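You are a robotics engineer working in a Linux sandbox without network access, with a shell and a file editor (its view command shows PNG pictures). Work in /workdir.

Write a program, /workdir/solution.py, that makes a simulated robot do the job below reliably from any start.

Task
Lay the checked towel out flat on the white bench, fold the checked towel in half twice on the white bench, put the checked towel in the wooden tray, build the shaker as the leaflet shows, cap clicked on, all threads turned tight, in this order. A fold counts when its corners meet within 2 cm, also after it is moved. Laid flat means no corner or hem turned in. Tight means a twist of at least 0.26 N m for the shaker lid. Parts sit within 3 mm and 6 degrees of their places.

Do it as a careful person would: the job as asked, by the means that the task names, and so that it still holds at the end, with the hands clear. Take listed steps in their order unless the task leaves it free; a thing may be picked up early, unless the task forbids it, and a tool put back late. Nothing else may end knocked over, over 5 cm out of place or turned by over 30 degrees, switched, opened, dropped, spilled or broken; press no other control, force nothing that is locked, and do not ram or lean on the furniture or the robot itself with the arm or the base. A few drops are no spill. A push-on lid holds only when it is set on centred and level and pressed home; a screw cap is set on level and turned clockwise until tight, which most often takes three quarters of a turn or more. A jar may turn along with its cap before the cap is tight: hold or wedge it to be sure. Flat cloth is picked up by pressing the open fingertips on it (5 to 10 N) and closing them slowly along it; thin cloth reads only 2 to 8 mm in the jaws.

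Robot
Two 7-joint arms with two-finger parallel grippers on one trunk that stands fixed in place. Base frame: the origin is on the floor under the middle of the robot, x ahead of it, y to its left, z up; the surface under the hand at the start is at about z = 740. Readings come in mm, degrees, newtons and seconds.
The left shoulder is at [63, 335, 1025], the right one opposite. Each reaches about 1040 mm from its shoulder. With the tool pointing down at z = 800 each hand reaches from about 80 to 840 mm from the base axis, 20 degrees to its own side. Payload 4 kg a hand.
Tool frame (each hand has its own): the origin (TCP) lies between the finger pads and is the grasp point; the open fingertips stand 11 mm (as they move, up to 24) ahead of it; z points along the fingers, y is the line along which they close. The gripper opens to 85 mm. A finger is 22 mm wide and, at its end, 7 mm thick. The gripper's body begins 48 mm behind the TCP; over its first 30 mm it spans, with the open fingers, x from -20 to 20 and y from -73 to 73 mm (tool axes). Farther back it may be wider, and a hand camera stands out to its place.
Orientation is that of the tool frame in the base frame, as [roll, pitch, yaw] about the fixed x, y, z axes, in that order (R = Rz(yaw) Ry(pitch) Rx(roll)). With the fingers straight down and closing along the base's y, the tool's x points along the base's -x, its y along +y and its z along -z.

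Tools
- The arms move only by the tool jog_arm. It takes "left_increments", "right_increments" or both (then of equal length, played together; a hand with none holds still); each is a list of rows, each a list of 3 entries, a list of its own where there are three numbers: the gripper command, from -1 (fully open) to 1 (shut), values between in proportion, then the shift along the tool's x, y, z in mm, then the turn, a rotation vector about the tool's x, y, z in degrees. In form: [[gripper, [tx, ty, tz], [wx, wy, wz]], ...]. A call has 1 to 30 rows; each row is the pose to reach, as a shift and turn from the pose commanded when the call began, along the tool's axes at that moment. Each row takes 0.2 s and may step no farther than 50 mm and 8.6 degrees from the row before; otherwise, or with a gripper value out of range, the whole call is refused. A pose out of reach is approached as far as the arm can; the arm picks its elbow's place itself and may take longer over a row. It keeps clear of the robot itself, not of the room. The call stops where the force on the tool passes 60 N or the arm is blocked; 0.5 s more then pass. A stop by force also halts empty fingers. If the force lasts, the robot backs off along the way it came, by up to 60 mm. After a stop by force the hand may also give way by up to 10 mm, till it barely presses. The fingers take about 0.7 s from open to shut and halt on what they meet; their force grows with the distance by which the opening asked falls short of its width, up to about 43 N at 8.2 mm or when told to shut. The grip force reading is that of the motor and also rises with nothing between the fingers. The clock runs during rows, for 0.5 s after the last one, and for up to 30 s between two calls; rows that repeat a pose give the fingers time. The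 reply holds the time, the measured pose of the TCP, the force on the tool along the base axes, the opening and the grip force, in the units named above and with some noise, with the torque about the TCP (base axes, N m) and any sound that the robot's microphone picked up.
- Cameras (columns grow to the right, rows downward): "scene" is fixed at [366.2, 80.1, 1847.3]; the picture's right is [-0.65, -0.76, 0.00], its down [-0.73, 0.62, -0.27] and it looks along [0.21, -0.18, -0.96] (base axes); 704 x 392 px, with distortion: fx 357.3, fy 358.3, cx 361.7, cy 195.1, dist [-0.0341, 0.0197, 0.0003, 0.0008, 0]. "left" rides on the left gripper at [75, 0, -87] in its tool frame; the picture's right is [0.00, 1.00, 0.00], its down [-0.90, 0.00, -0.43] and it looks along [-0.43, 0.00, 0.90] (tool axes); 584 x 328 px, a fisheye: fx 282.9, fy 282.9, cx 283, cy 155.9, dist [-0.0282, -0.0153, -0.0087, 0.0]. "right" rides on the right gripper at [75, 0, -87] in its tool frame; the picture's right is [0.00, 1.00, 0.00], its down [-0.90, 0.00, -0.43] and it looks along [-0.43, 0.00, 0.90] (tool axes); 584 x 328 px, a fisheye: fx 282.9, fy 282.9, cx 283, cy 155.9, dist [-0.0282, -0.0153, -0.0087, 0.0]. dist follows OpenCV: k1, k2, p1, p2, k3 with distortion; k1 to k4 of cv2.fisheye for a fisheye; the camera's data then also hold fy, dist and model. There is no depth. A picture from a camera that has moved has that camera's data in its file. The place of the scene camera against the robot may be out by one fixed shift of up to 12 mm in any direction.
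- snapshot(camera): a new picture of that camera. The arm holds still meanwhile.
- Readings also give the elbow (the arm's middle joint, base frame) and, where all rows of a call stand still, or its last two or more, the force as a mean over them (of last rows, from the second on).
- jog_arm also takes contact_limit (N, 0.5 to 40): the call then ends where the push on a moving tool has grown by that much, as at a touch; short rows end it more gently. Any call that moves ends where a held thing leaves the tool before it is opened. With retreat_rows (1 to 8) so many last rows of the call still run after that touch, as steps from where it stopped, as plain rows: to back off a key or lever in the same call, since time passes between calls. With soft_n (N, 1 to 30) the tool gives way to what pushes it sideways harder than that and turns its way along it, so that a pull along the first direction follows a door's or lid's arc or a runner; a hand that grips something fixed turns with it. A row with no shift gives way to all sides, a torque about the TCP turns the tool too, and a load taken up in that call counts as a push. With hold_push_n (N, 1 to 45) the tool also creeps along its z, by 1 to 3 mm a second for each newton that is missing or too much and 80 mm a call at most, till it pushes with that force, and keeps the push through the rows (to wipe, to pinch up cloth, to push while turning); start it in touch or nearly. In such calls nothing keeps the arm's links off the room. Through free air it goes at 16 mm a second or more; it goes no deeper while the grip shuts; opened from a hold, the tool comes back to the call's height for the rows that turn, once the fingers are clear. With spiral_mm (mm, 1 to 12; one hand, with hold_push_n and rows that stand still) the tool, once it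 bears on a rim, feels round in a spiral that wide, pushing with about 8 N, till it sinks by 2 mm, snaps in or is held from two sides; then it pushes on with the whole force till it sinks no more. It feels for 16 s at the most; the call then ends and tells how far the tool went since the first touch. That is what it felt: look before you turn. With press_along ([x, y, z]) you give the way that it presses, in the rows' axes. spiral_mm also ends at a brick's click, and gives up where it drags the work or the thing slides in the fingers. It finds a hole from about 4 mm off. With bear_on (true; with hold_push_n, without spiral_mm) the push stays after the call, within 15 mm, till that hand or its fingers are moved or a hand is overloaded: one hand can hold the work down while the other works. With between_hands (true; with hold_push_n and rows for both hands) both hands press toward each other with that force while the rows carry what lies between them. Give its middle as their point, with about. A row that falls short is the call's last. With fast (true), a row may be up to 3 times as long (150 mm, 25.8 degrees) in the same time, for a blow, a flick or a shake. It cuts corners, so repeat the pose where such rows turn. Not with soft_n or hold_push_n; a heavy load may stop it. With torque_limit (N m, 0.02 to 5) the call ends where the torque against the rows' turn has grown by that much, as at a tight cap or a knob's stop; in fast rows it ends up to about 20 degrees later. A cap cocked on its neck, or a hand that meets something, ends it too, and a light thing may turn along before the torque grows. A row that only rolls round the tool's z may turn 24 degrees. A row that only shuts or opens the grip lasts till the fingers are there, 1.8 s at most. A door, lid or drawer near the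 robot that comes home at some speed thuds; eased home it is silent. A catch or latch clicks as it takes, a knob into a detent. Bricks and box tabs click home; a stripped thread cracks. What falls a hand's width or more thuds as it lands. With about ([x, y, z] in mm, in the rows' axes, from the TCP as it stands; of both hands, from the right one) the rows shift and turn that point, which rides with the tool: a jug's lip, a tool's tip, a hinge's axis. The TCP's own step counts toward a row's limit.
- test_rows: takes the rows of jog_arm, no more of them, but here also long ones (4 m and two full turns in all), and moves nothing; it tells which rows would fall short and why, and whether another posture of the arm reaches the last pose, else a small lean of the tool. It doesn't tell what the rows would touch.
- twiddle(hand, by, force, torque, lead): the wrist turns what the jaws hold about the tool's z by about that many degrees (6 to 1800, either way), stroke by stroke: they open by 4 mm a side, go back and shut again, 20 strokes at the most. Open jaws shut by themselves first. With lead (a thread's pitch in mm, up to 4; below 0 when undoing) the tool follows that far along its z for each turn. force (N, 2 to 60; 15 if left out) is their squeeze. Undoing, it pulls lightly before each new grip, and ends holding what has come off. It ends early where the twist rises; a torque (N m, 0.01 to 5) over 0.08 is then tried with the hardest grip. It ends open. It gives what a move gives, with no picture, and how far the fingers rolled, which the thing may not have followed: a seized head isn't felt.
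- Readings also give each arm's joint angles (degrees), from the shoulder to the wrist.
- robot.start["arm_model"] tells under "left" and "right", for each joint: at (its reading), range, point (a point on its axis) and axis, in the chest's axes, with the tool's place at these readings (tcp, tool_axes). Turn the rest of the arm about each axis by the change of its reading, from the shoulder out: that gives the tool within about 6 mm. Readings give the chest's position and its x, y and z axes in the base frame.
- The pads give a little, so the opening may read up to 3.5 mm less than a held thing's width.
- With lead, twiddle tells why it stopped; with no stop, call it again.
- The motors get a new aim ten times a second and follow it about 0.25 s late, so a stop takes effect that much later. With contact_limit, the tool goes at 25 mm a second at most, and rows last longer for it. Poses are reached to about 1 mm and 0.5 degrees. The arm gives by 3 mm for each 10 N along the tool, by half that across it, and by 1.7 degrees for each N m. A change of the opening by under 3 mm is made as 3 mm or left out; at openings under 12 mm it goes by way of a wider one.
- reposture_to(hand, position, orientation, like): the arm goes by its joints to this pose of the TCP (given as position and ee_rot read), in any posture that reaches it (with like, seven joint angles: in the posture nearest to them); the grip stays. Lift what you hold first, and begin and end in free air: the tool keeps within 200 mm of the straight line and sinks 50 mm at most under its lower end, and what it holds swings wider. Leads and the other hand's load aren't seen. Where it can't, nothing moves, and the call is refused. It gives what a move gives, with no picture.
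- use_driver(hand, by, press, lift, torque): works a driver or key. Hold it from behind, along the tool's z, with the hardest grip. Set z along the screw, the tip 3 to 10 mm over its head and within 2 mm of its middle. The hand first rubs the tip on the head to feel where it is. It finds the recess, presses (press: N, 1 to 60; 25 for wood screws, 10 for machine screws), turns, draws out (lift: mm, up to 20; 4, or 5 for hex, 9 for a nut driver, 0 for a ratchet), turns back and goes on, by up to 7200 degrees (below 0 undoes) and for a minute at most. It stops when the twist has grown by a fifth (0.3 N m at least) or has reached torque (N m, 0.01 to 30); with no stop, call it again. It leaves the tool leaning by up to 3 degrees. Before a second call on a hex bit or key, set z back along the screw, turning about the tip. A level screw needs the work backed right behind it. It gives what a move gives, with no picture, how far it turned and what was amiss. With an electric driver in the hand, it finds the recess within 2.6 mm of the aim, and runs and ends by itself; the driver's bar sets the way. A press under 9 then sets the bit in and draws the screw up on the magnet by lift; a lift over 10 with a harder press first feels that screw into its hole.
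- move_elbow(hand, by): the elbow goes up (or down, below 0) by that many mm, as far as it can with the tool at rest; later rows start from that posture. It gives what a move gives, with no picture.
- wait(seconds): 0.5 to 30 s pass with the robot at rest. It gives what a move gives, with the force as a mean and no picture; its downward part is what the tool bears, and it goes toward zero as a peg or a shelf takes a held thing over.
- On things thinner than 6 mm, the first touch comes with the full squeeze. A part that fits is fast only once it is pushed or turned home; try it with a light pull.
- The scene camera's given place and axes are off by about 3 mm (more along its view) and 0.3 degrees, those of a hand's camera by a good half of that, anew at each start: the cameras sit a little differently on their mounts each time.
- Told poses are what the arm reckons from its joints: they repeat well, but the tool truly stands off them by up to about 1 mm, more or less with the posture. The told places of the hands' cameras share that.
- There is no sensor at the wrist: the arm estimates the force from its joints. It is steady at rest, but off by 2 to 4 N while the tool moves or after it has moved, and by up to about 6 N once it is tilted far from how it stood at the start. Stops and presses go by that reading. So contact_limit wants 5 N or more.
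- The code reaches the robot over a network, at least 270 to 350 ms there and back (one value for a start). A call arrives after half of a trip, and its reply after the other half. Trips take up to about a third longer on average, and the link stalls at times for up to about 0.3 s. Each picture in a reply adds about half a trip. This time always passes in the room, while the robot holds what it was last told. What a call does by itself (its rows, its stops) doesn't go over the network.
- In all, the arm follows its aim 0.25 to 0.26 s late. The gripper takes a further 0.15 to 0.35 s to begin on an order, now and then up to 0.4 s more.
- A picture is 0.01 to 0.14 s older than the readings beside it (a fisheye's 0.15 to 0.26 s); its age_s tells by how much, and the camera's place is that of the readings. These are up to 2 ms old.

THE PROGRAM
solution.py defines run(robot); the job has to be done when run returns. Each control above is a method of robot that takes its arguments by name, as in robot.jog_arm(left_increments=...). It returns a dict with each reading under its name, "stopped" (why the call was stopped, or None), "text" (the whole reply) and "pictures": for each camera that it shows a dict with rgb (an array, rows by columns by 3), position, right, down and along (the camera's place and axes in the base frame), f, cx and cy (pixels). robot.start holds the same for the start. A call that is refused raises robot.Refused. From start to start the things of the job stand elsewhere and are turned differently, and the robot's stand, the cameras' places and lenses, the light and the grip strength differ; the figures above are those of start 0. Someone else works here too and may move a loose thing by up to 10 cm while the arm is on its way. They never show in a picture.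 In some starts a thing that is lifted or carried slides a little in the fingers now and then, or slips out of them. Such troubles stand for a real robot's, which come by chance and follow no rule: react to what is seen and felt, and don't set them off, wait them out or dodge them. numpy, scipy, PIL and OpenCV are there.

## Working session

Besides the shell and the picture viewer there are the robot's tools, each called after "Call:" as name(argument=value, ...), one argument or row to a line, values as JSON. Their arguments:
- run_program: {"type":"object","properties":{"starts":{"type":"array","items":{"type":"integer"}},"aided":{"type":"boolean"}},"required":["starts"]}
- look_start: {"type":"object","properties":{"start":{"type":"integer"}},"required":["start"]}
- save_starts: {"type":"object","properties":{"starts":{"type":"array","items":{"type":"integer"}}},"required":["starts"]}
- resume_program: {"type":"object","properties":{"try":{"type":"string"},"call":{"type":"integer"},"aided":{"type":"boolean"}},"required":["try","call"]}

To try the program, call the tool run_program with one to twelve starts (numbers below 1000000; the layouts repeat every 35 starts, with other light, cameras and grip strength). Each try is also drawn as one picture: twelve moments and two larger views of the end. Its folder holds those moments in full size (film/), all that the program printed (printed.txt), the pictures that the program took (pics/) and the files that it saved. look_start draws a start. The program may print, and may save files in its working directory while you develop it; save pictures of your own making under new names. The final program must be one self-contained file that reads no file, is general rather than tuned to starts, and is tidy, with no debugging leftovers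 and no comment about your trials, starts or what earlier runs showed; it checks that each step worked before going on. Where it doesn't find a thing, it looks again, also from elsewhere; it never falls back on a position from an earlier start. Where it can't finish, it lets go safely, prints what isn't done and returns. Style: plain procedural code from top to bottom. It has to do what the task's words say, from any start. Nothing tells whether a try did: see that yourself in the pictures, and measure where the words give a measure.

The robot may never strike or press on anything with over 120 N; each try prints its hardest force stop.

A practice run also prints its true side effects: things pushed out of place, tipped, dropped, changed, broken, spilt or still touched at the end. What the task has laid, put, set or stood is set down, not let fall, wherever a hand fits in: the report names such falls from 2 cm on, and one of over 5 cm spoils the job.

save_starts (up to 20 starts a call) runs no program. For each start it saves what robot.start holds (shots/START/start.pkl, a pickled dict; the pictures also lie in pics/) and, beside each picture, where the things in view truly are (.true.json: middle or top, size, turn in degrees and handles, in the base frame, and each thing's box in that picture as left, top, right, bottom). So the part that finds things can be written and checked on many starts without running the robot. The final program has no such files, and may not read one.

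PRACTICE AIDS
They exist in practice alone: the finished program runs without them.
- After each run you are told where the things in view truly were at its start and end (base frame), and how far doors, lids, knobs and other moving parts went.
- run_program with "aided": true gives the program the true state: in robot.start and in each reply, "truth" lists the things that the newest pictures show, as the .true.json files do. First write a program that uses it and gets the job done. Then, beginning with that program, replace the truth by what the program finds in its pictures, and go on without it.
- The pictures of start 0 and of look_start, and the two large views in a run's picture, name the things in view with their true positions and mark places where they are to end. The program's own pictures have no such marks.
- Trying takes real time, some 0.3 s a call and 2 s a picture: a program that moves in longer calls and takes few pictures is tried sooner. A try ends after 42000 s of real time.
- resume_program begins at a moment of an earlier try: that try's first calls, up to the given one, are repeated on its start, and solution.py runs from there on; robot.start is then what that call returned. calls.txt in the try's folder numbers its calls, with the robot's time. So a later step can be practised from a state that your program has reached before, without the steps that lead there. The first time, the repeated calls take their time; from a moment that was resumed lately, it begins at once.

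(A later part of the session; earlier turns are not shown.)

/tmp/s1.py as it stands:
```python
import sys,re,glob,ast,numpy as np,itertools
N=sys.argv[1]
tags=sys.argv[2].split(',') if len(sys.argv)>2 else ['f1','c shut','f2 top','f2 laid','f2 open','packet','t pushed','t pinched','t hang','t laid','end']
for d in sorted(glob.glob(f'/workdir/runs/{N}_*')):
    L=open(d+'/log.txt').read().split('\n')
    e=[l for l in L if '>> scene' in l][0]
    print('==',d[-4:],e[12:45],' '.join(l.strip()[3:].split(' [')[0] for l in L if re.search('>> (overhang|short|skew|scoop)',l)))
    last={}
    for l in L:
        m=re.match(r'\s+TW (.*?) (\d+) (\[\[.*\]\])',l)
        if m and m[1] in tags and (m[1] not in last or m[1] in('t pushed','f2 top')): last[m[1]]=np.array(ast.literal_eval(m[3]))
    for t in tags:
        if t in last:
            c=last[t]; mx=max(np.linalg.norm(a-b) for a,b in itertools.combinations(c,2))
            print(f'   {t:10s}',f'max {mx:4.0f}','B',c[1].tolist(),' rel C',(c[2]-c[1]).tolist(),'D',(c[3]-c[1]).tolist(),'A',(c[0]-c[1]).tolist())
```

```bash
cd /workdir; wc -l src/*.py; cat src/c_towel.py
```

```text
  240 src/a_motion.py
  392 src/b_eyes.py
  578 src/c_towel.py
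  546 src/d_shaker.py
    3 src/variants.py
  153 src/z_dev.py
 1912 total


# ---------------------------------------------------------------- holding cloth

def clamp(hands):
    """Shuts the fingers with their full force, which they only reach once they are off the bench."""
    play({hand: [here(hand, 6), here(hand, 6, 3 * UP), here(hand, 0, 3 * UP), here(hand, 0, 3 * UP)] for hand in hands})
    for _ in range(3):
        weak = [hand for hand in hands if now["reply"][hand + "_finger_force"] < 19]
        if weak:
            play({hand: [here(hand, gap(hand) + 4, UP), here(hand, 0, UP), here(hand, 0, UP)] for hand in weak})


def pinch(spots, opening):
    """Presses the open fingertips on the cloth at {hand: (place, yaw)} and closes them along it."""
    aim.update({hand: (yaw, UPRIGHT) for hand, (place, yaw) in spots.items()})
    tilts = {hand: level_tilt(hand, np.r_[place, TOP + 8], yaw) for hand, (place, yaw) in spots.items()}
    log("    >> tilts", {hand: round(float(np.linalg.norm(t))) for hand, t in tilts.items()})  #dev
    glide({hand: by_tips(hand, np.r_[place, TOP + 60], yaw, tilts[hand], opening) for hand, (place, yaw) in spots.items()})
    for opening in (opening, opening + 6, opening + 12):
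        goals = {hand: by_tips(hand, np.r_[place, TOP + 8], yaw, tilts[hand], opening) for hand, (place, yaw) in spots.items()}
        play({hand: line(pos(hand), rot(hand), *goal, step=99, count=3) + [goal] * 2 for hand, goal in goals.items()})
        closing = [opening] * 3 + list(np.linspace(opening, 13, (opening - 8) // 5))
        bear({hand: [here(hand, g, rot(hand)[:, 2] * (tip_reach(opening) - tip_reach(g))) for g in closing] for hand in spots}, 7)
        clamp(list(spots))
        spots = {hand: spots[hand] for hand in spots if gap(hand) < 0.5}
        if not spots:
            return
        play({hand: [here(hand, opening + 6)] * 2 for hand in spots})
    raise Trouble("the fingers did not catch the towel")


def sweep(goals, count, power=1.0, yaws=None, tilt=None):
    """Carries pinched cloth to {hand: fingertips}, starting and ending softly. With a power over 1 it goes across early."""
    progress = np.cumsum(np.convolve(np.ones(count), np.ones(4))) / (4 * count)
    paths = {}
    for hand, goal in goals.items():
        start, (yaw0, tilt0) = tip(hand), aim[hand]
        aim[hand] = yaw1, tilt1 = yaws[hand] if yaws else yaw0, tilt0 if tilt is None else tilt
        offset = turn_vector(rot(hand) @ by_tips(hand, start, yaw0, tilt0)[1].T)
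        paths[hand] = []
        for s in progress:
            tips = start + (goal - start) * [1 - (1 - s) ** power, 1 - (1 - s) ** power, s]
            r = by_tips(hand, tips, yaw0 + (yaw1 - yaw0) * s, np.multiply(tilt0, 1 - s) + np.multiply(tilt1, s))[1]
            r = turn(offset * (1 - s)) @ r
            paths[hand].append((tips - 24 * r[:, 2], r, 0))
    play(paths)
    check_held(goals)


def check_held(hands):
    if any(gap(hand) < 0.4 for hand in hands):
        raise Trouble("the towel slipped out of the fingers")


def has_layers(hand, count):
    return 0.9 * count - 0.2 < gap(hand) < count + 3.3


def let_go(hands, opening, rise=80):
    play({hand: [here(hand, opening)] * 3 + line(pos(hand), rot(hand), *here(hand, opening, (UP - rot(hand)[:, 2]) * rise / 2), count=5)
          for hand in hands})


def scoop(hand, place, inward, opening):
    """Takes the cloth by an edge that lies on the bench: one finger holds it down while the other slides in under it."""
    def pose(g, lead=0):
        tilt = np.cross(np.r_[inward, 0], UP) * min(10, math.degrees(math.asin(2 / (g + 7))))
        p, r, _ = by_tips(hand, np.r_[place + inward * (opening - 10 - g / 2), TOP + 9], yaw_across(inward, 0), tilt, g)
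        return p, r, max(13, g - lead)
    first = pose(opening)
    move(hand, first[0] + 40 * UP, first[1], opening)
    if move(hand, first[0], step=8, contact_limit=12):
        return False
    tw("scoop", hand)  #dev
    closing = [pose(g, 5) for g in np.linspace(opening, 13, (opening - 8) // 5)]
    bear({hand: [first] * 3 + closing}, 10, press_along=downward(hand))
    clamp([hand])
    log("    >> scoop", gap(hand))  #dev
    tw("scooped", hand)  #dev
    return has_layers(hand, 2)


def grip_overhang(hand, place, inward, r, opening, way, bite, layers):
    """Takes a hem that hangs over the bench's edge by its two faces, or else lets it be. The lower fingertip follows way: (inward, z)."""
    side = np.sign(r[:2, 1] @ inward)
    drift = 1.3 * (r[:2, 2] - inward * (r[:2, 2] @ inward)) / -r[2, 2]

    def pose(s, z, g=opening):
        return by_finger(np.r_[place + inward * s + drift * (TOP + 8 - z), z], r, g, side)
    entry = pose(*way[0])
    move(hand, pose(way[0][0], TOP + 50)[0], r, opening)
    move(hand, pose(way[0][0], TOP + 8)[0])
    if move(hand, entry[0], step=5, contact_limit=10):
        deepest = way[0][1] + pos(hand)[2] - entry[0][2] + 2
        log("    !! deepest", deepest)  #dev
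        if deepest > TOP - 10:
            raise Trouble("there is no room for the fingers beside the bench")
        way = [(s, max(z, deepest)) for s, z in way]
    play({hand: line(pos(hand), rot(hand), *pose(*way[1]), count=3) + [pose(*point) for point in way[2:] + way[-1:]]})
    tw("under", hand)  #dev
    last, z = way[-1]
    closing = [pose(last + (bite - last) * s, z, opening + (13 - opening) * s) for s in np.linspace(0, 1, 13)]
    play({hand: jaws_first(closing) + [pose(bite, z, 0)] * 3})
    if now["reply"][hand + "_finger_force"] < 19:
        clamp([hand])
    log("    >> overhang", gap(hand))  #dev
    if has_layers(hand, layers):
        return True
    tw("missed", hand)  #dev
    play({hand: jaws_first(closing[::-1]) + [pose(*point) for point in way[-1:] + way[::-1]] + [pose(way[0][0], TOP + 50)]})
    return False


def slide_off(hand, way, opening):
    """Opens a little, with the lower finger kept still, draws the fingers out along this way and lifts them."""
    tips, r = tip(hand), rot(hand)
    shifts = [np.multiply(way, s) for s in (0, 0, 0, *range(0, 50, 5))]
    play({hand: [by_finger(tips + shift, r, opening, -1) for shift in shifts + [shifts[-1] + z * UP for z in (15, 50)]]})


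# ---------------------------------------------------------------- the towel

LONG, WIDE = 452.0, 314.0


def look_pose(hand, centre):
    """A pose beside centre from which the hand's camera looks straight down."""
    side = 1 if hand == "left" else -1
    return np.r_[centre + [0, side * 165], TOP + 260], turn([-25 * side, 0, 0]) @ down(-90 * side), 85


def hover(centre):
    goals = {hand: look_pose(hand, np.array(centre, float)) for hand in HANDS}
    for hand in reversed(HANDS):
        if np.linalg.norm(turn_vector(goals[hand][1] @ rot(hand).T)) > 50:
            swing(hand, *goals[hand][:2])
    glide(goals)


def look_down(centre):
    hover(centre)
    return [snap(hand) for hand in HANDS]


def find_scene():
    """Finds the towel, the bench's front edge, the foot of the leaflet and the tray."""
    first = [prepared(now["robot"].start["pictures"][hand], 85) for hand in HANDS]
    if now["reply"]["right_joint angles"][1] < 0 or now["reply"]["right_elbow"][1] < -450:
        call("move_elbow", hand="right", by=120)
    swing("left", [430, 200, 1080], down(-120))
    first.append(snap("left"))
    outline = towel_outline(first, (550, -100), 450)
    centres = [(520, -100), (520, 80), (520, -250)]
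    if outline is not None:
        centres.insert(0, outline.mean(0))
    for _ in range(6):
        centre = centres.pop(0)
        mark("start")  #dev
        pics = look_down(centre)
        outline = towel_outline(pics, centre, 330)
        if outline is not None and np.linalg.norm(outline.mean(0) - centre) < 25:
            break
        if outline is not None:
            centres.insert(0, outline.mean(0))
        if not centres:
            raise Trouble("the towel was not found")
    if outline is None:
        raise Trouble("the towel was not found")
    middle, near = outline.mean(0), outline[:, 0].min()
    edge = front_edge(pics, middle[1], near - 150, near + 25) or front_edge(look_down(centre - [80, 0]), middle[1], near - 220, near + 25)
    if edge is None:
        raise Trouble("the bench's edge was not found")
    scene.update(middle=middle, outline=outline, edge=edge, foot=leaflet_foot(pics, middle[1], edge + 385, edge + 560))
    scene["tray"] = tray_pose(first + pics, middle + [30, 320], edge) or look_at_tray(middle + [30, 320])
    log("    >> scene", middle.round(), round(edge, 1), [round(scene["foot"](middle[1] + y)) for y in (-156, 156)], scene["tray"])  #dev
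    return pics


def look_at_tray(guess):
    for shift in ((0, -50), (0, 70), (110, 0), (-90, 0)):
        p = np.r_[guess + shift, TOP + 280]
        swing("left", p, lean("left", p, -90))
        mark("tray")  #dev
        tray = tray_pose([snap("left")], guess, scene["edge"])
        if tray:
            log("    >> tray", tray)  #dev
            return tray
    raise Trouble("the tray was not found")


def tray_rim(near, far):
    """The y of the tray's rightmost point between these distances from the bench's edge."""
    centre, angle = scene["tray"]
    corners = [centre + (a * heading(angle) + b * heading(angle + 90))[:2] for a, b in ((-145, 110), (-145, -110), (145, -110), (145, 110))]
    rim = np.vstack([np.linspace(a, b, 40) for a, b in zip(corners, corners[1:])])
    return rim[(rim[:, 0] > scene["edge"] + near) & (rim[:, 0] < scene["edge"] + far), 1].min(initial=1000)


def nudge_tray():
    """Slides the tray a little to the left where it leaves the towel too little room. Tells whether it did."""
    need = min(40, scene["middle"][1] + max(191 - tray_rim(-50, 240), 161 - tray_rim(-50, LONG + 13)))
    log("    >> nudge", round(need))  #dev
    if need < 8:
        return False
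    centre, angle = scene["tray"]
    pose = lambda s, z: by_tips("left", np.r_[centre, TOP + z] + s * heading(angle + 90), angle - 90, opening=85)
    move("left", *pose(60, 140))
    move("left", *pose(60, 16), step=20)
    move("left", *pose(93 + need, 16), step=6, contact_limit=25)
    play({"left": [here("left", 85, shift) for shift in ((0, -12, 0), (0, -12, 120))]})
    scene["tray"] = look_at_tray(centre + [0, need])
    return True


def nudge_leaflet():
    """Slides the leaflet a little back where it leaves the towel too little room. Tells whether it did."""
    ys = {"left": scene["middle"][1] + 50, "right": scene["middle"][1] - 140}
    need = {hand: np.clip(scene["edge"] + LONG - 2 - scene["foot"](y), -14, 36) for hand, y in ys.items()}
    log("    >> leaflet", need)  #dev
    if max(need.values()) < 16:
        return False
    hover(scene["middle"])

    def pose(hand, s, z):
        side = 1 if hand == "left" else -1
        return by_tips(hand, np.array([scene["foot"](ys[hand]) - 7 + s, ys[hand], TOP + z + 3]), -90 * side, (-20 * side, 0, 0))
    play({hand: [pose(hand, -40, 90), pose(hand, -14, 30), pose(hand, -14, 9), pose(hand, -14, 9)] for hand in HANDS})
    tw("leaflet", "left")  #dev
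    play({hand: line(pos(hand), rot(hand), *pose(hand, need[hand], 9), count=10) for hand in HANDS}, contact_limit=12)
    tw("leaflet pushed", "left")  #dev
    play({hand: [here(hand, 0, shift) for shift in ((-10, 0, 8), (-50, 0, 90))] for hand in HANDS})
    return True


def pinch_row(cells, row, left, right, opening):
    """Pinches the towel with both hands, at these offsets (away, to the left) from the two outer squares of a row."""
    a, b = check_at(cells, row, 7)[0], check_at(cells, row, 0)[0]
    across = unit(a - b)
    axes = np.array([-left_of(across), across])
    pinch({"left": (a + left @ axes, yaw_across(axes[0], -90)), "right": (b + right @ axes, yaw_across(axes[0], 90))}, opening)


def lay_back(y, longer):
    """Lifts the pinched towel, so that its flaps fall open, and lays it down with its far hem first. It hangs longer by {hand: mm}."""
    near = min(scene["edge"], math.sqrt(700 ** 2 - (SHOULDER["left"][1] - y - 135) ** 2) - 237)
    left, right = tip("left"), tip("right")
    sides = {"left": left[1], "right": right[1] + 4}
    sweep({hand: np.array([left[0] - 33, sides[hand], TOP + 290 + longer[hand]]) for hand in HANDS}, 12, yaws={"left": -90, "right": 90})
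    y -= (sides["left"] + sides["right"]) / 2
    sweep({hand: np.array([near + 380, y + sides[hand], TOP + 270 + longer[hand]]) for hand in HANDS}, 7)
    sweep({hand: np.array([near + 125 - longer[hand], y + sides[hand], TOP + 35 + 0.7 * longer[hand]]) for hand in HANDS}, 14, 1.35)
    let_go(HANDS, 45)


def shake_out(pics, y):
    """Takes the crumpled towel at two squares on its far side and lays it down anew."""
    outline = towel_outline(pics, scene["middle"], 330)
    if outline is None:
        raise Trouble("the towel was lost from sight")
    dots = np.array([p for pic in pics for p in dark_checks(pic, TOP + 4)])

    def square(offset):
        nearest = dots[np.linalg.norm(dots - outline.mean(0) - offset, axis=1).argmin()]
        return dots[np.linalg.norm(dots - nearest, axis=1) < 14].mean(0)
    pinch({"left": (square((34, 129)) + [14.5, -5], -90), "right": (square((72, -140)) + [8, -18], 90)}, 50)
    lay_back(y - 18, {"left": 0, "right": 35})


def drape(cells, reach, y, far):
    """Hangs the towel by the ends of its far hem in front of the bench, and draws it up over the edge till that hem is at far."""
    def hold(columns, aside):
        seen = [column for column in columns if (0, column) in cells] or columns[:1]
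        column = next((column for column in seen if reach[column] >= 22), seen[0])
        return 14 if reach[column] >= 22 else -5, aside if column == columns[0] else PITCH * (column - columns[0])
    edge = scene["edge"]
    holds = {"left": hold((7, 6, 5), -5), "right": hold((0, 1, 2), -19)}
    pinch_row(cells, 0, holds["left"], holds["right"], 46)
    span = 7 * PITCH + holds["left"][1] - holds["right"][1]
    span = np.clip(np.linalg.norm(tip("left") - tip("right")), span - 8, span + 1)
    sides = {"left": y + span / 2, "right": y - span / 2}
    to = lambda x, z, way: {hand: np.array([x, sides[hand], z]) + way * (holds[hand][0] - 14) for hand in HANDS}
    sweep(to(edge - 25, TOP + 445, UP), 22, 0.8, {"left": -90, "right": 90})
    sweep(to(edge - 20, TOP + 260, UP), 6)
    sweep(to(far - 42, TOP + 28, heading(0)), 22, tilt=(0, -20, 0))
    sweep(to(far - 42, TOP + 20, heading(0)), 2)
    stroke = [(0, 0), (0, 0), (6, -3), (12, -6), (18, -9), (24, -11), (20, 5), (15, 25), (10, 45), (5, 65)]
    play({hand: [here(hand, 24, (x, 0, z)) for x, z in stroke] for hand in HANDS})


def pull_back(cells):
    """Draws the towel a little toward the robot, which unrolls its far hem and brings that within reach."""
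    pinch_row(cells, 6, (0, -13), (0, -10), 46)
    sweep({hand: tip(hand) + [-105, 0, 40] for hand in HANDS}, 12, yaws={"left": -90, "right": 90})
    let_go(HANDS, 45)


def row_counts(cells, rows):
    return np.array([sum((row, column) in cells for column in range(8)) for row in range(rows)])


def lies_flat(cells, reach, least, far):
    """All rows of squares show, but for one that hangs over the bench's edge, and the far hem runs out fully in at least so many columns."""
    counts = row_counts(cells, 11)
    if counts[:10].min() < 6 or counts[:10].sum() < 77 or ((reach >= 22) & (reach <= 40)).sum() < least:
        return False
    return counts[10] >= 5 or check_at(cells, 10, 4)[0][0] < scene["edge"] + 10 and check_at(cells, 0, 4)[0][0] > far - 58


def lay_flat(pics):
    y = min(scene["middle"][1] + 8, tray_rim(-50, LONG + 13) - WIDE / 2 - 12)
    far = min(scene["foot"](y - WIDE / 2) + 2, scene["foot"](y + WIDE / 2) + 2, scene["edge"] + LONG + 13)
    cells, reach = {}, None
    for attempt in range(8):
        counts = row_counts(cells, 10)
        try:
            if counts[5:8].sum() >= 18 and check_at(cells, 0, 4)[0][0] > scene["edge"] + 335:
                mark("l1")  #dev
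                pull_back(cells)
            elif counts[:4].sum() >= 18:
                mark("flat")  #dev
                drape(cells, reach, y, far)
            else:
                mark("l1")  #dev
                shake_out(pics, y)
        except Trouble:
            log("    !! flat step failed")  #dev
            let_go_safely()
        pics = look_down((scene["edge"] + 215, y))
        cells = scene["cells"] = lattice(pics, TOP + 2.5)
        reach = hem_reach(pics, cells) if cells else None
        log("    >> rows", row_counts(cells, 11), reach)  #dev
        if attempt == 1 and FORCE: continue  #dev
        if lies_flat(cells, reach, 8 - attempt // 2, far):
            return
    raise Trouble("the towel would not lie flat")


def fold_across():
    """Lifts the towel by its middle line, so that it hangs doubled, and draws it on to the bench with its hems overhanging."""
    edge = scene["edge"]
    y = min(scene["middle"][1] + 8, tray_rim(-50, 240) - 186)
    pinch_row(scene["cells"], 5, (4, -13), (6, -10), 44)
    span, skew = np.linalg.norm(tip("left") - tip("right")), 10
    left = y + WIDE / 2 - 18
    to = lambda x, z: {"left": np.array([x, left, z]), "right": np.array([x, left - span, z])}
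    sweep(to(tip("left")[0], TOP + 250), 10, yaws={"left": -90, "right": 90})
    sweep(to(edge - 40, TOP + 250), 9)
    sweep(to(edge - 20, TOP + 160), 4)
    goals, slant = to(edge + 184, TOP + 12), math.degrees(skew / span)
    goals["right"][0] += skew
    sweep(goals, 18, yaws={"left": slant - 90, "right": slant + 90}, tilt=(0, 20, 0))
    let_go(HANDS, 30)
    for shift in (165, 130):
        mark("f1")  #dev
        scene["views"] = look_down((max(edge + shift, 235 + shift), y))
        scene["cells"] = lattice(scene["views"], TOP + 6)
        counts = row_counts(scene["cells"], 8)
        log("    >> rows", counts)  #dev
        if counts[1:5].sum() >= 26 and counts[6:].sum() <= 3:
            return
    raise Trouble("the first fold is not even")


def carry(goals, rolls, count):
    """Carries the flap to {hand: fingertips}, while the hands roll to {hand: roll}."""
    paths = {}
    for hand, goal in goals.items():
        start, roll = tip(hand), now[hand + " roll"]
        offset = turn_vector(rot(hand) @ rolled(hand, start, roll).T)
        paths[hand] = []
        for s in np.arange(1, count + 1) / count:
            tips = start + (goal - start) * s
            r = turn(offset * (1 - s)) @ rolled(hand, tips, roll + (rolls[hand] - roll) * s)
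            paths[hand].append((tips - 24 * r[:, 2], r, 0))
        now[hand + " roll"] = rolls[hand]
    play(paths)
    check_held(goals)


def tension():
    return (now["reply"]["left_force"][0] - now["reply"]["right_force"][0]) / 2


def take_left_side(cells):
    """The left hand takes the two overhanging corners and lifts the left edge by them. Then the right takes the far end of that edge."""
    edge, ahead, leftward = scene["edge"], np.array([1.0, 0]), np.array([0, 1.0])
    square, away, across = check_at(cells, 5, 7)
    side = (square + 13 * across)[1]
    corner = np.array([edge - 16, side - 6 + stripes_end(scene["views"][0], np.array([edge - 2, side]), ahead, leftward)])
    log("    >> left side", round(corner[1] + 6 - side))  #dev
    above = np.r_[corner + 20, TOP + 120]
    swing("left", above, rolled("left", above, -28, 12))
    square = check_at(cells, 0, 7)[0]
    above = np.r_[square + [0, -145], TOP + 190]
    swing("right", above, lean("right", above, 0))
    play({"right": [by_tips("right", np.r_[square - 20 * away - 30 * across, TOP + z], 0, (0, 15, 0)) for z in (60, 60, 30, 12, 12)]})
    bear({"right": [here("right", 0)] * 4}, 9, press_along=downward("right"), bear_on=True)
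    way = [(-16, TOP - 41), (16, TOP - 40), (16, TOP - 25), (19, TOP - 8), (26, TOP + 7)]
    r = rolled("left", np.r_[corner, TOP], -28, 12)
    if not any(grip_overhang("left", corner + shift, -leftward, r, 85, way, 33, 2) for shift in ((0, 0), (1, 4), (2, -4), (0, 9))):
        raise Trouble("the fingers did not catch the two corners")
    tw("c shut", "left")  #dev
    move("right", pos("right") + 25 * UP, step=10)
    now.update({"left roll": -28, "right roll": 0})
    carry({"left": tip("left") + [3 - 75 * rot("left")[0, 2], -13, 53]}, {"left": -15}, 6)
    for attempt in range(5):
        above = np.r_[square + [0, -10], TOP + 120]
        move("right", above, lean("right", above, 0), 80)
        mark("rod")  #dev
        seen = end_check(snap("right"), square, ahead, leftward, 11)
        log("    >> rod end moved", None if seen is None else (seen - square).round())  #dev
        if seen is not None and (seen - square)[1] > -20 and np.linalg.norm(seen - square) < 45:
            square = seen
        place = square - 3 * away + (5 - min(attempt, 3)) * across
        place[1] = max(place[1] - 4, min(place[1], tray_rim(place[0] - edge - 14, place[0] - edge + 14) - 26))
        if scoop("right", place, -across, 44):
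            return
        let_go(["right"], 44, 40)
    raise Trouble("the fingers did not catch the end of the fold")


def slid_by(pics, corner, along):
    """How far the lower half has slid to the left at its near and its far end, going by its outer squares."""
    dots = np.array([p for pic in pics for p in dark_checks(pic, TOP + 4)]).reshape(-1, 2) - corner
    ahead, off = dots @ along, dots @ left_of(along) - 32
    shown = (abs(off) < 24) & (ahead > 5) & (ahead < 240) & (dots[:, 0] + corner[0] > scene["edge"] + 10)
    outer = shown & ~(shown & (abs(ahead - ahead[:, None]) < 15) & (off < off[:, None] - 10)).any(1)
    halves = [(np.median(ahead[half]), np.median(off[half])) for half in (outer & (ahead < 120), outer & (ahead >= 120)) if half.any()]
    log("    >> outer", np.round(halves).tolist())  #dev
    if len(halves) == 2 and halves[1][0] - halves[0][0] > 100:
        return np.polyval(np.polyfit(*np.transpose(halves), 1), (0, LONG / 2))
    return [np.median(off[outer]) if outer.any() else 0] * 2


def lower_corners(y):
    """The two right corners of the half that lies on the bench, which are expected at about this y."""
    ahead, leftward = np.array([1.0, 0]), np.array([0, 1.0])
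    mark("f2 top")  #dev
    near = end_check(snap("left"), np.array([scene["edge"] + 30, y + 36]), -ahead, -leftward)
    far = end_check(snap("right"), np.array([scene["edge"] + 235, y + 30]), ahead, -leftward)
    log("    >> base", near, far)  #dev
    if near is None and far is None:
        raise Trouble("the towel's lower half was not seen")
    near, far = far - [203, -20] if near is None else near, near + [203, -20] if far is None else far
    along = unit(far - near)
    return near - 25 * along - 32 * left_of(along), far + 3 * along - 32 * left_of(along)


def fold_along():
    """Turns the left half over on to the right one like a page, and aims it at where the lower corners are seen."""
    square, away, across = check_at(scene["cells"], 5, 0)
    near = square - 22 * away - 32 * across
    take_left_side(scene["cells"])
    edge, span, slack = scene["edge"], np.linalg.norm(tip("right") - tip("left")) + 1, math.inf

    def flap(x, y, z, far_y, far_z, left_roll, right_roll, count):
        """Carries the flap on, and brings the hands closer for the next step where they stretch its edge."""
        nonlocal span
        far = np.array([x + math.sqrt(span ** 2 - (far_y - y) ** 2 - (far_z - z) ** 2), far_y, TOP + far_z])
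        carry({"left": np.array([x, y, TOP + z]), "right": far}, {"left": left_roll, "right": right_roll}, count)
        if tension() > slack + 1.8:
            span = max(span - tension() + slack, 202)
    y = tip("right")[1] - 8
    rest = max(min(tray_rim(-50, 240) - 222, scene["middle"][1] - 36), near[1] + 30)
    flap(edge + 12, y, 55, y + 4, 50, -15, -10, 6)
    span, slack = np.clip(span + 11, 211, 218), np.clip(tension(), 0, 1.5)
    flap(edge + 12, rest + 245, 74, rest + 268, 76, -10, -5, 8)
    flap(edge + 14, rest + 174, 130, rest + 192, 129, 0, 0, 6)
    near, far = lower_corners(rest)

    def approach(short, z, far_z, roll, count):
        log("    >> corners", near.round(), far.round())  #dev
        flap(near[0] + 9, near[1] + 39 + short, z, far[1] + 32 + short, far_z, roll, roll * 8 / 7, count)
    approach(128, 127, 130, 0, 2)
    approach(92, 100, 123, 13, 4)
    for step in ((52, 62, 102, 26, 5), (22, 36, 72, 31, 4)):
        approach(*step)
        mark("f2 pull")  #dev
        slid = slid_by([snap(hand) for hand in HANDS], near, unit(far - near))
        near, far = near + [0, slid[0]], far + [0, slid[1]]
    for step in ((7, 21, 44, 34, 3), (1, 14, 22, 35, 2)):
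        approach(*step)
        along = unit(far - near)
        mark("f2 low")  #dev
        near = near + [0, 2 - side_line(snap("left"), near + along * max(-2, edge - 6 - near[0]), along, -left_of(along))]
    approach(0, 12, 15, 35, 2)
    tw("f2 laid", "left")  #dev
    slide_off("right", (0.15, -0.8, 0.5), 26)
    tw("f2 far off", "right")  #dev
    slide_off("left", (-1, 0, 0), 13)
    tw("f2 open", "left")  #dev
    above = np.r_[max(near[0] + 80, 380), near[1] + 300, TOP + 220]
    move("left", above, lean("left", above, 0), 85)
    scene["packet"] = near, unit(far - near)
    check_packet(near)


def check_packet(corner):
    """The squares of the top layer must lie in rows that end about over this corner of the lower one."""
    middle = corner + [LONG / 4, WIDE / 4]
    for shift, height in ((25, 230), (-20, 190), (-60, 150)):
        p = np.r_[middle + [shift, 0], TOP + height]
        move("right", p, lean("right", p, 0), 85)
        mark("packet")  #dev
        pic = snap("right")
        cells = lattice([pic], TOP + 9)
        rows = np.flatnonzero(row_counts(cells, 8) >= 2)
        log("    >> packet", row_counts(cells, 8))  #dev
        if 3 <= len(rows) <= 6 and np.linalg.norm(check_at(cells, rows[-1], 0)[0] - corner - [33, 0]) < 55:
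            return
    if towel_outline([pic], middle, 200) is None:
        raise Trouble("the folded towel was not found")
    print("The folded towel's top layer is not smooth.")


def take_packet(r):
    """The right hand slides the packet a little over the bench's edge, and the left takes all its layers there."""
    edge, (corner, along) = scene["edge"], scene["packet"]
    x, y = corner + along * LONG / 2 + left_of(along) * (WIDE / 4 - 5) + [32, 0]
    aside, above = np.array([x, y - 170, TOP + 220]), np.array([edge - 12, corner[1] + 30, TOP + 130])
    move("right", aside, lean("right", aside, 0), 70)
    swing("left", above, r)
    play({"right": [by_tips("right", np.array([x, y, TOP + z]), 0, opening=70) for z in (90, 60, 25, 8, 2, 2)]})
    free, overhang, shy = 22, 22, np.interp(edge, (230, 330), (6, 0))
    for _ in range(4):
        mark("t pushed")  #dev
        pics = [snap("left")]
        while corner[0] > edge - overhang + 3 and len(pics) < 9:
            short = min(corner[0] - edge + overhang, 22)
            log("    >> short", round(short), corner.round())  #dev
            shifts = np.linspace(0, short + free, 3 + int(short + free) // 4)
            play({"right": [here("right", 70, (-shift, 0, 0)) for shift in (*shifts[1:], shifts[-1])]})
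            pics.append(snap("left"))
            corner, free = corner + checks_shift(pics[-2:], corner + [50, 45], (-0.5 * short - 2, 0)), 0
        log("    >> hem", corner.round())  #dev
        deep = min(edge - 7 - corner[0], 27)
        depth = 22 if deep < 21 or edge < 260 else 32
        way = [(-12, TOP - depth), (deep - shy, TOP - depth + 1), (deep - 0.7 * shy, TOP - depth / 2), (deep, TOP - 4), (deep + 5, TOP + 10)]
        if grip_overhang("left", corner + [0, 30], np.array([1.0, 0]), r, 85, way, deep + 9 + shy, 4):
            tw("t pinched", "left")  #dev
            play({"right": [here("right", 70, shift) for shift in ((6, 0, 8), (8, 0, 50), (40, -200, 190))]})
            return
        move("left", above)
        overhang = min(overhang + 5, 32, edge - 205)
    raise Trouble("the fingers did not catch all the layers")


def put_in_tray():
    """Lifts the packet by its hems and draws it over the tray's far rim down into the tray."""
    centre, angle = scene["tray"] = look_at_tray(scene["tray"][0])
    slope = np.interp(scene["edge"], (230, 330), (30, 42))
    sideways = np.clip((-200 - scene["packet"][0][1]) / 4.7, 0, 16)

    def slant(yaw, back):
        return turn_vector(turn(heading(yaw + 90) * -back) @ turn(heading(yaw) * -sideways))
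    take_packet(turn(slant(0, slope)) @ down(-90))
    aim["left"] = (-90, slant(0, slope))
    sweep({"left": np.r_[tip("left")[:2] + [170, 0], TOP + 290]}, 15, 0.8, tilt=slant(0, 0))
    along = heading(angle)[:2]
    sweep({"left": np.r_[centre + 160 * along, TOP + 290]}, 14, yaws={"left": angle - 90}, tilt=slant(angle, 0))
    tw("t hang", "left")  #dev
    sweep({"left": np.r_[centre + 160 * along, TOP + 255]}, 3)
    sweep({"left": np.r_[centre - 86 * along - 44 * left_of(along), TOP + 15]}, 22, 1.2, tilt=slant(angle, 30))
    tw("t laid", "left")  #dev
    tips, r = tip("left"), rot("left")
    side = np.sign(r[:2, 1] @ along)
    retreat = [(6, 0, 13), (6, 0, 13), (10, 0, 20), (10, 0, 26), (10, 0, 26)] + [(10 + 4 * k, 7 * k, 26) for k in range(1, 9)]
    play({"left": [by_finger(tips + np.r_[-along * back, z], r, opening, side) for back, z, opening in retreat]})
    for shift in (-25, 30):
        p = np.r_[centre + [0, shift], TOP + 230]
        move("left", p, lean("left", p, -90), 85)
        mark("end")  #dev
        outline = towel_outline([snap("left")], centre, 220)
        log("    >> in tray", None if outline is None else (outline.mean(0) - centre).round())  #dev
        if outline is not None and np.linalg.norm(outline.mean(0) - centre) < 50:
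            return
    raise Trouble("the towel does not lie well inside the tray")
```

```bash
cd /workdir; python3 /tmp/s1.py 046 | awk '/^==/{print} /f1 |f2 open|end  /{print}' | cut -c1-170; grep -n -E ">>|!!|TW " runs/046_start27/log.txt | sed -n '20,200p' | cut -c1-170
```

```text
== art0  [540. -93.] 331.0 [772, 813] (ar overhang 2.3 scoop 2.1 short 22 short 19 overhang 4.0
   f1         max  322 B [318, -241, 741]  rel C [2, -9, 0] D [-8, 306, -5] A [-8, 313, -8]
   f2 open    max   18 B [344, -118, 741]  rel C [-2, 2, 1] D [-3, -5, 3] A [-3, 11, 12]
   end        max   18 B [476, 136, 747]  rel C [3, 1, 2] D [4, -8, 3] A [-5, 7, 8]
== rt14  [489. -98.] 279.0 [754, 746] (ar overhang 2.4 scoop 3.2 short 22 short 19 overhang 4.4
   f1         max  320 B [265, -237, 743]  rel C [0, -13, 1] D [-8, 300, -9] A [-8, 307, -11]
   f2 open    max   14 B [285, -112, 741]  rel C [-1, -4, 2] D [8, -11, 2] A [5, -5, 3]
   end        max   11 B [375, 137, 748]  rel C [2, -1, 1] D [7, -9, 1] A [2, -2, 4]
== rt17  [ 437. -197.] 228.5 [669, 686] ( overhang 2.4 scoop 2.4 short 16 short 12 overhang 4.8
   f1         max  321 B [214, -343, 740]  rel C [2, -7, 1] D [-5, 307, -4] A [-6, 314, -7]
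   f2 open    max    9 B [227, -218, 741]  rel C [-2, -3, 2] D [-2, -6, 3] A [1, -3, 8]
   end        max   13 B [377, 37, 747]  rel C [-8, -3, 1] D [-9, -8, 3] A [-11, -3, 7]
== art2  [ 590. -200.] 382.4 [833, 841] ( overhang 2.5 scoop 2.5 short 20 short 13 overhang 4.4
   f1         max  324 B [368, -341, 741]  rel C [2, -10, 0] D [-7, 304, -4] A [-8, 314, -6]
   f2 open    max    7 B [382, -212, 741]  rel C [-2, -4, 2] D [-4, -2, 4] A [-2, 2, 6]
   end        max    5 B [577, 79, 747]  rel C [1, -2, 1] D [-1, -3, 3] A [-1, 2, 4]
== rt20  [ 447. -151.] 230.0 [647, 663] ( overhang 3.6 scoop 2.4 short 19 short 11 overhang 5.2
   f1         max  322 B [216, -296, 741]  rel C [1, -8, 0] D [-6, 304, -8] A [-5, 314, -11]
   f2 open    max   13 B [229, -172, 741]  rel C [0, -6, 1] D [1, -1, 6] A [3, 2, 11]
   end        max   10 B [348, 89, 747]  rel C [-2, -4, 2] D [-4, 1, 6] A [-4, 5, 7]
== rt22  [ 546. -115.] 328.7 [808, 808] ( overhang 2.8 scoop 2.4 short 21 short 7 overhang 4.8
   f1         max  322 B [315, -260, 741]  rel C [1, -7, 0] D [-5, 306, -7] A [-7, 315, -11]
   f2 open    max   11 B [331, -131, 741]  rel C [1, -5, 1] D [2, -1, 6] A [0, 4, 7]
   end        max   10 B [464, 118, 747]  rel C [2, -3, 1] D [1, -2, 5] A [-2, 5, 5]
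== rt23  [ 538. -198.] 330.2 [797, 805] ( overhang 2.9 scoop 2.9 short 20 short 10 overhang 4.8
   f1         max  322 B [318, -340, 741]  rel C [0, -9, 1] D [-9, 305, -5] A [-8, 313, -9]
   f2 open    max   11 B [330, -217, 741]  rel C [-3, -5, 2] D [0, -7, 3] A [2, -4, 10]
   end        max    6 B [511, 48, 747]  rel C [-1, -2, 2] D [1, -4, 3] A [0, 1, 6]
== rt27  [589. -48.] 380.8 [838, 846] (ar overhang 2.6 scoop 2.9 short 22 short 22 short 10 overhang 3.2 short 5 overhang 3.5
   f1         max  321 B [367, -193, 741]  rel C [3, -7, 1] D [-6, 304, -6] A [-8, 314, -9]
   f2 open    max  199 B [405, -61, 741]  rel C [4, 3, 2] D [161, 117, 2] A [1, 10, 2]
   end        max  243 B [531, 190, 747]  rel C [8, 5, 2] D [185, 158, 3] A [8, 3, 3]
== rt28  [ 537. -148.] 330.5 [769, 786] ( overhang 2.4 scoop 2.4 short 22 short 21 overhang 4.4
   f1         max  318 B [317, -299, 741]  rel C [2, -7, 0] D [-7, 307, -3] A [-9, 311, -6]
   f2 open    max    8 B [337, -170, 741]  rel C [-2, 0, 2] D [-2, -4, 3] A [-2, 3, 6]
   end        max    9 B [530, 81, 747]  rel C [0, 1, 2] D [-1, -4, 3] A [-4, 4, 5]
== art3  [590. -99.] 383.3 [820, 837] (ar overhang 2.4 scoop 2.4 short 15 short 10 overhang 4.5
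   f1         max  321 B [368, -249, 741]  rel C [2, -9, 1] D [-7, 305, -2] A [-7, 312, -8]
   f2 open    max   10 B [380, -118, 741]  rel C [0, -6, 2] D [0, -9, 3] A [1, -3, 10]
   end        max    9 B [471, 130, 747]  rel C [2, -3, 1] D [2, -6, 2] A [-1, 1, 6]
== rt33  [ 588. -198.] 379.2 [820, 820] ( overhang 3.6 scoop 2.9 short 19 short 17 overhang 5.2
   f1         max  323 B [365, -340, 741]  rel C [2, -8, 0] D [-6, 305, -6] A [-7, 315, -9]
   f2 open    max   10 B [378, -218, 741]  rel C [0, -5, 1] D [-3, 0, 6] A [-2, 3, 7]
   end        max    8 B [466, 76, 747]  rel C [-1, -4, 2] D [-3, 0, 4] A [-3, 3, 6]
== art9  [ 492. -202.] 281.0 [700, 692] ( overhang 2.7 scoop 2.3 short 17 short 10 short 3 overhang 4.7
   f1         max  321 B [267, -341, 741]  rel C [2, -9, 1] D [-7, 305, -4] A [-7, 312, -8]
   f2 open    max   13 B [279, -217, 741]  rel C [-1, -6, 2] D [-1, -11, 3] A [2, -8, 10]
   end        max   12 B [369, 84, 747]  rel C [-2, -5, 2] D [-5, -10, 3] A [-5, -6, 9]
108:   TW flat 29 [[836, 115, 741], [840, -195, 741], [382, -205, 741], [380, 107, 741]] 1.0 748.0
118:   TW flat 30 [[836, 115, 741], [840, -195, 741], [382, -205, 741], [380, 107, 741]] 1.0 748.0
127:    >> rows [8 8 8 8 8 8 8 8 8 8 8] [32 36 36 34 32 34 32 30]
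128:    >> tilts {'left': 0, 'right': 0}
144:   TW l1 38 [[696, 131, 741], [715, -183, 741], [418, -228, 741], [374, 68, 708]] 0.74 764.0
154:   TW l1 39 [[696, 131, 741], [715, -183, 741], [418, -228, 741], [374, 68, 708]] 0.74 764.0
163:    >> rows [8 8 8 8 8 8 5 2 0 0 0] [32 34 36 34 34 36 34 34]
164:    >> tilts {'left': 0, 'right': 0}
186:   TW flat 50 [[839, 111, 741], [838, -197, 741], [381, -205, 741], [380, 107, 741]] 1.0 749.0
196:   TW flat 51 [[839, 111, 741], [838, -197, 741], [381, -205, 741], [380, 107, 741]] 1.0 749.0
205:    >> rows [8 8 8 8 8 8 8 8 8 8 8] [32 36 36 34 34 34 34 32]
206:    >> STEP the first fold 135.6
207:    >> tilts {'left': 0, 'right': 0}
229:   TW f1 62 [[359, 121, 732], [367, -193, 741], [370, -200, 742], [361, 111, 735]] 0.52 760.0
239:   TW f1 63 [[359, 121, 732], [367, -193, 741], [370, -200, 742], [361, 111, 735]] 0.52 760.0
248:    >> rows [8 8 8 8 8 8 1 0]
249:    >> STEP the second fold 165.4
250:    >> left side 2
260:   TW under 72 [[380, 102, 782], [370, -191, 742], [374, -196, 743], [380, 99, 776]] 0.52 782.0
271:    >> overhang 2.6
273:   TW c shut 75 [[388, 103, 779], [368, -186, 742], [372, -192, 743], [382, 100, 779]] 0.51 779.0
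286:   TW rod 79 [[402, 83, 838], [365, -183, 742], [369, -189, 742], [450, 46, 751]] 0.49 838.0
295:    >> rod end moved [7. 2.]
299:   TW scoop 82 [[402, 83, 838], [365, -183, 742], [369, -189, 742], [450, 46, 751]] 0.49 838.0
312:    >> scoop 2.9
314:   TW scooped 87 [[402, 81, 839], [371, -172, 742], [375, -178, 743], [457, 35, 743]] 0.45 839.0
329:   TW f2 top 91 [[413, 89, 909], [403, -69, 741], [408, -66, 743], [529, 88, 773]] 0.3 909.0
339:   TW f2 top 92 [[413, 89, 909], [403, -69, 741], [408, -66, 743], [529, 88, 773]] 0.3 909.0
348:    >> base [429.60277495 -31.19172916] [627.17162428 -43.62942661]
349:    >> corners [403. -62.] [628. -76.]
352:    >> corners [403. -62.] [628. -76.]
355:    >> corners [403. -62.] [628. -76.]
359:   TW f2 pull 96 [[432, 14, 836], [403, -57, 741], [407, -54, 743], [562, 58, 743]] 0.27 864.0
369:   TW f2 pull 97 [[432, 14, 836], [403, -57, 741], [407, -54, 743], [562, 58, 743]] 0.27 864.0
378:    >> outer [[46.0, 6.0], [206.0, -12.0]]
379:    >> corners [403. -51.] [628. -90.]
383:   TW f2 pull 99 [[431, -8, 809], [403, -57, 741], [407, -55, 743], [566, 56, 743]] 0.25 833.0
393:   TW f2 pull 100 [[431, -8, 809], [403, -57, 741], [407, -55, 743], [566, 56, 743]] 0.25 833.0
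402:    >> outer [[44.0, -0.0], [203.0, -0.0]]
403:    >> corners [403. -51.] [628. -89.]
407:   TW f2 low 102 [[431, -26, 792], [402, -56, 741], [407, -53, 743], [567, 56, 743]] 0.24 803.0
416:    >> corners [403. -52.] [628. -89.]
420:   TW f2 low 104 [[431, -33, 785], [404, -58, 742], [409, -56, 744], [566, 56, 743]] 0.24 787.0
429:    >> corners [403. -54.] [628. -89.]
433:   TW f2 laid 106 [[430, -37, 784], [405, -61, 742], [410, -59, 743], [566, 55, 744]] 0.23 785.0
444:   TW f2 far off 108 [[429, -37, 784], [405, -62, 742], [410, -59, 743], [565, 56, 743]] 0.26 784.0
455:   TW f2 open 110 [[406, -51, 743], [405, -61, 741], [409, -58, 743], [566, 56, 743]] 0.26 781.0
467:   TW packet 113 [[406, -51, 743], [405, -61, 741], [409, -58, 743], [566, 56, 743]] 0.26 781.0
476:    >> packet [4 4 4 4 4 0 0 0]
477:    >> STEP putting the towel in the tray 262.9
480:   TW tray 115 [[406, -51, 743], [405, -61, 741], [409, -58, 743], [566, 56, 743]] 0.26 781.0
489:    >> tray (array([639.40350309, 288.20223811]), np.float64(7.5))
494:   TW t pushed 119 [[406, -51, 743], [405, -61, 741], [409, -58, 743], [566, 56, 743]] 0.26 781.0
503:    >> short 22 [403. -54.]
506:   TW t pushed 121 [[394, -56, 743], [393, -64, 741], [397, -61, 743], [550, 56, 743]] 0.26 780.0
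515:    >> shift [-13.   0.] 10 [-13.  -2.]
516:    >> short 22 [390. -56.]
519:   TW t pushed 123 [[374, -60, 743], [373, -68, 741], [377, -65, 743], [527, 55, 743]] 0.26 780.0
528:    >> shift [-13.   0.] 10 [-21.  -3.]
529:    >> short 10 [369. -59.]
532:   TW t pushed 125 [[364, -61, 743], [363, -70, 740], [367, -67, 742], [517, 54, 743]] 0.26 780.0
541:    >> shift [-7.  0.] 10 [-10.  -1.]
542:    >> hem [359. -60.]
548:   TW under 130 [[368, -62, 761], [367, -69, 757], [371, -66, 757], [517, 54, 743]] 0.26 780.0
558:    >> overhang 3.2
560:   TW missed 132 [[380, -63, 771], [370, -69, 757], [377, -66, 762], [516, 54, 743]] 0.26 780.0
572:   TW t pushed 135 [[364, -67, 743], [364, -71, 739], [367, -67, 741], [516, 54, 743]] 0.26 780.0
581:    >> short 5 [359. -60.]
584:   TW t pushed 137 [[359, -67, 739], [360, -71, 735], [363, -68, 738], [511, 54, 743]] 0.25 780.0
593:    >> shift [-5.  0.] 11 [-5. -0.]
594:    >> hem [354. -60.]
600:   TW under 142 [[366, -67, 765], [365, -71, 761], [368, -67, 761], [511, 54, 743]] 0.25 780.0
610:    >> overhang 3.5
612:   TW t pinched 144 [[369, -66, 771], [364, -69, 761], [372, -66, 767], [510, 54, 743]] 0.25 779.0
625:   TW t hang 148 [[799, 275, 1057], [797, 270, 1054], [798, 274, 1052], [792, 369, 856]] 0.09 1057.0
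637:   TW t laid 151 [[557, 197, 782], [546, 195, 772], [557, 198, 778], [716, 348, 750]] 0.27 796.0
649:   TW end 154 [[539, 193, 750], [531, 190, 747], [539, 195, 749], [716, 348, 750]] 0.29 796.0
658:    >> in tray [ 3. -9.]
659:    >> STEP end 353.2
```

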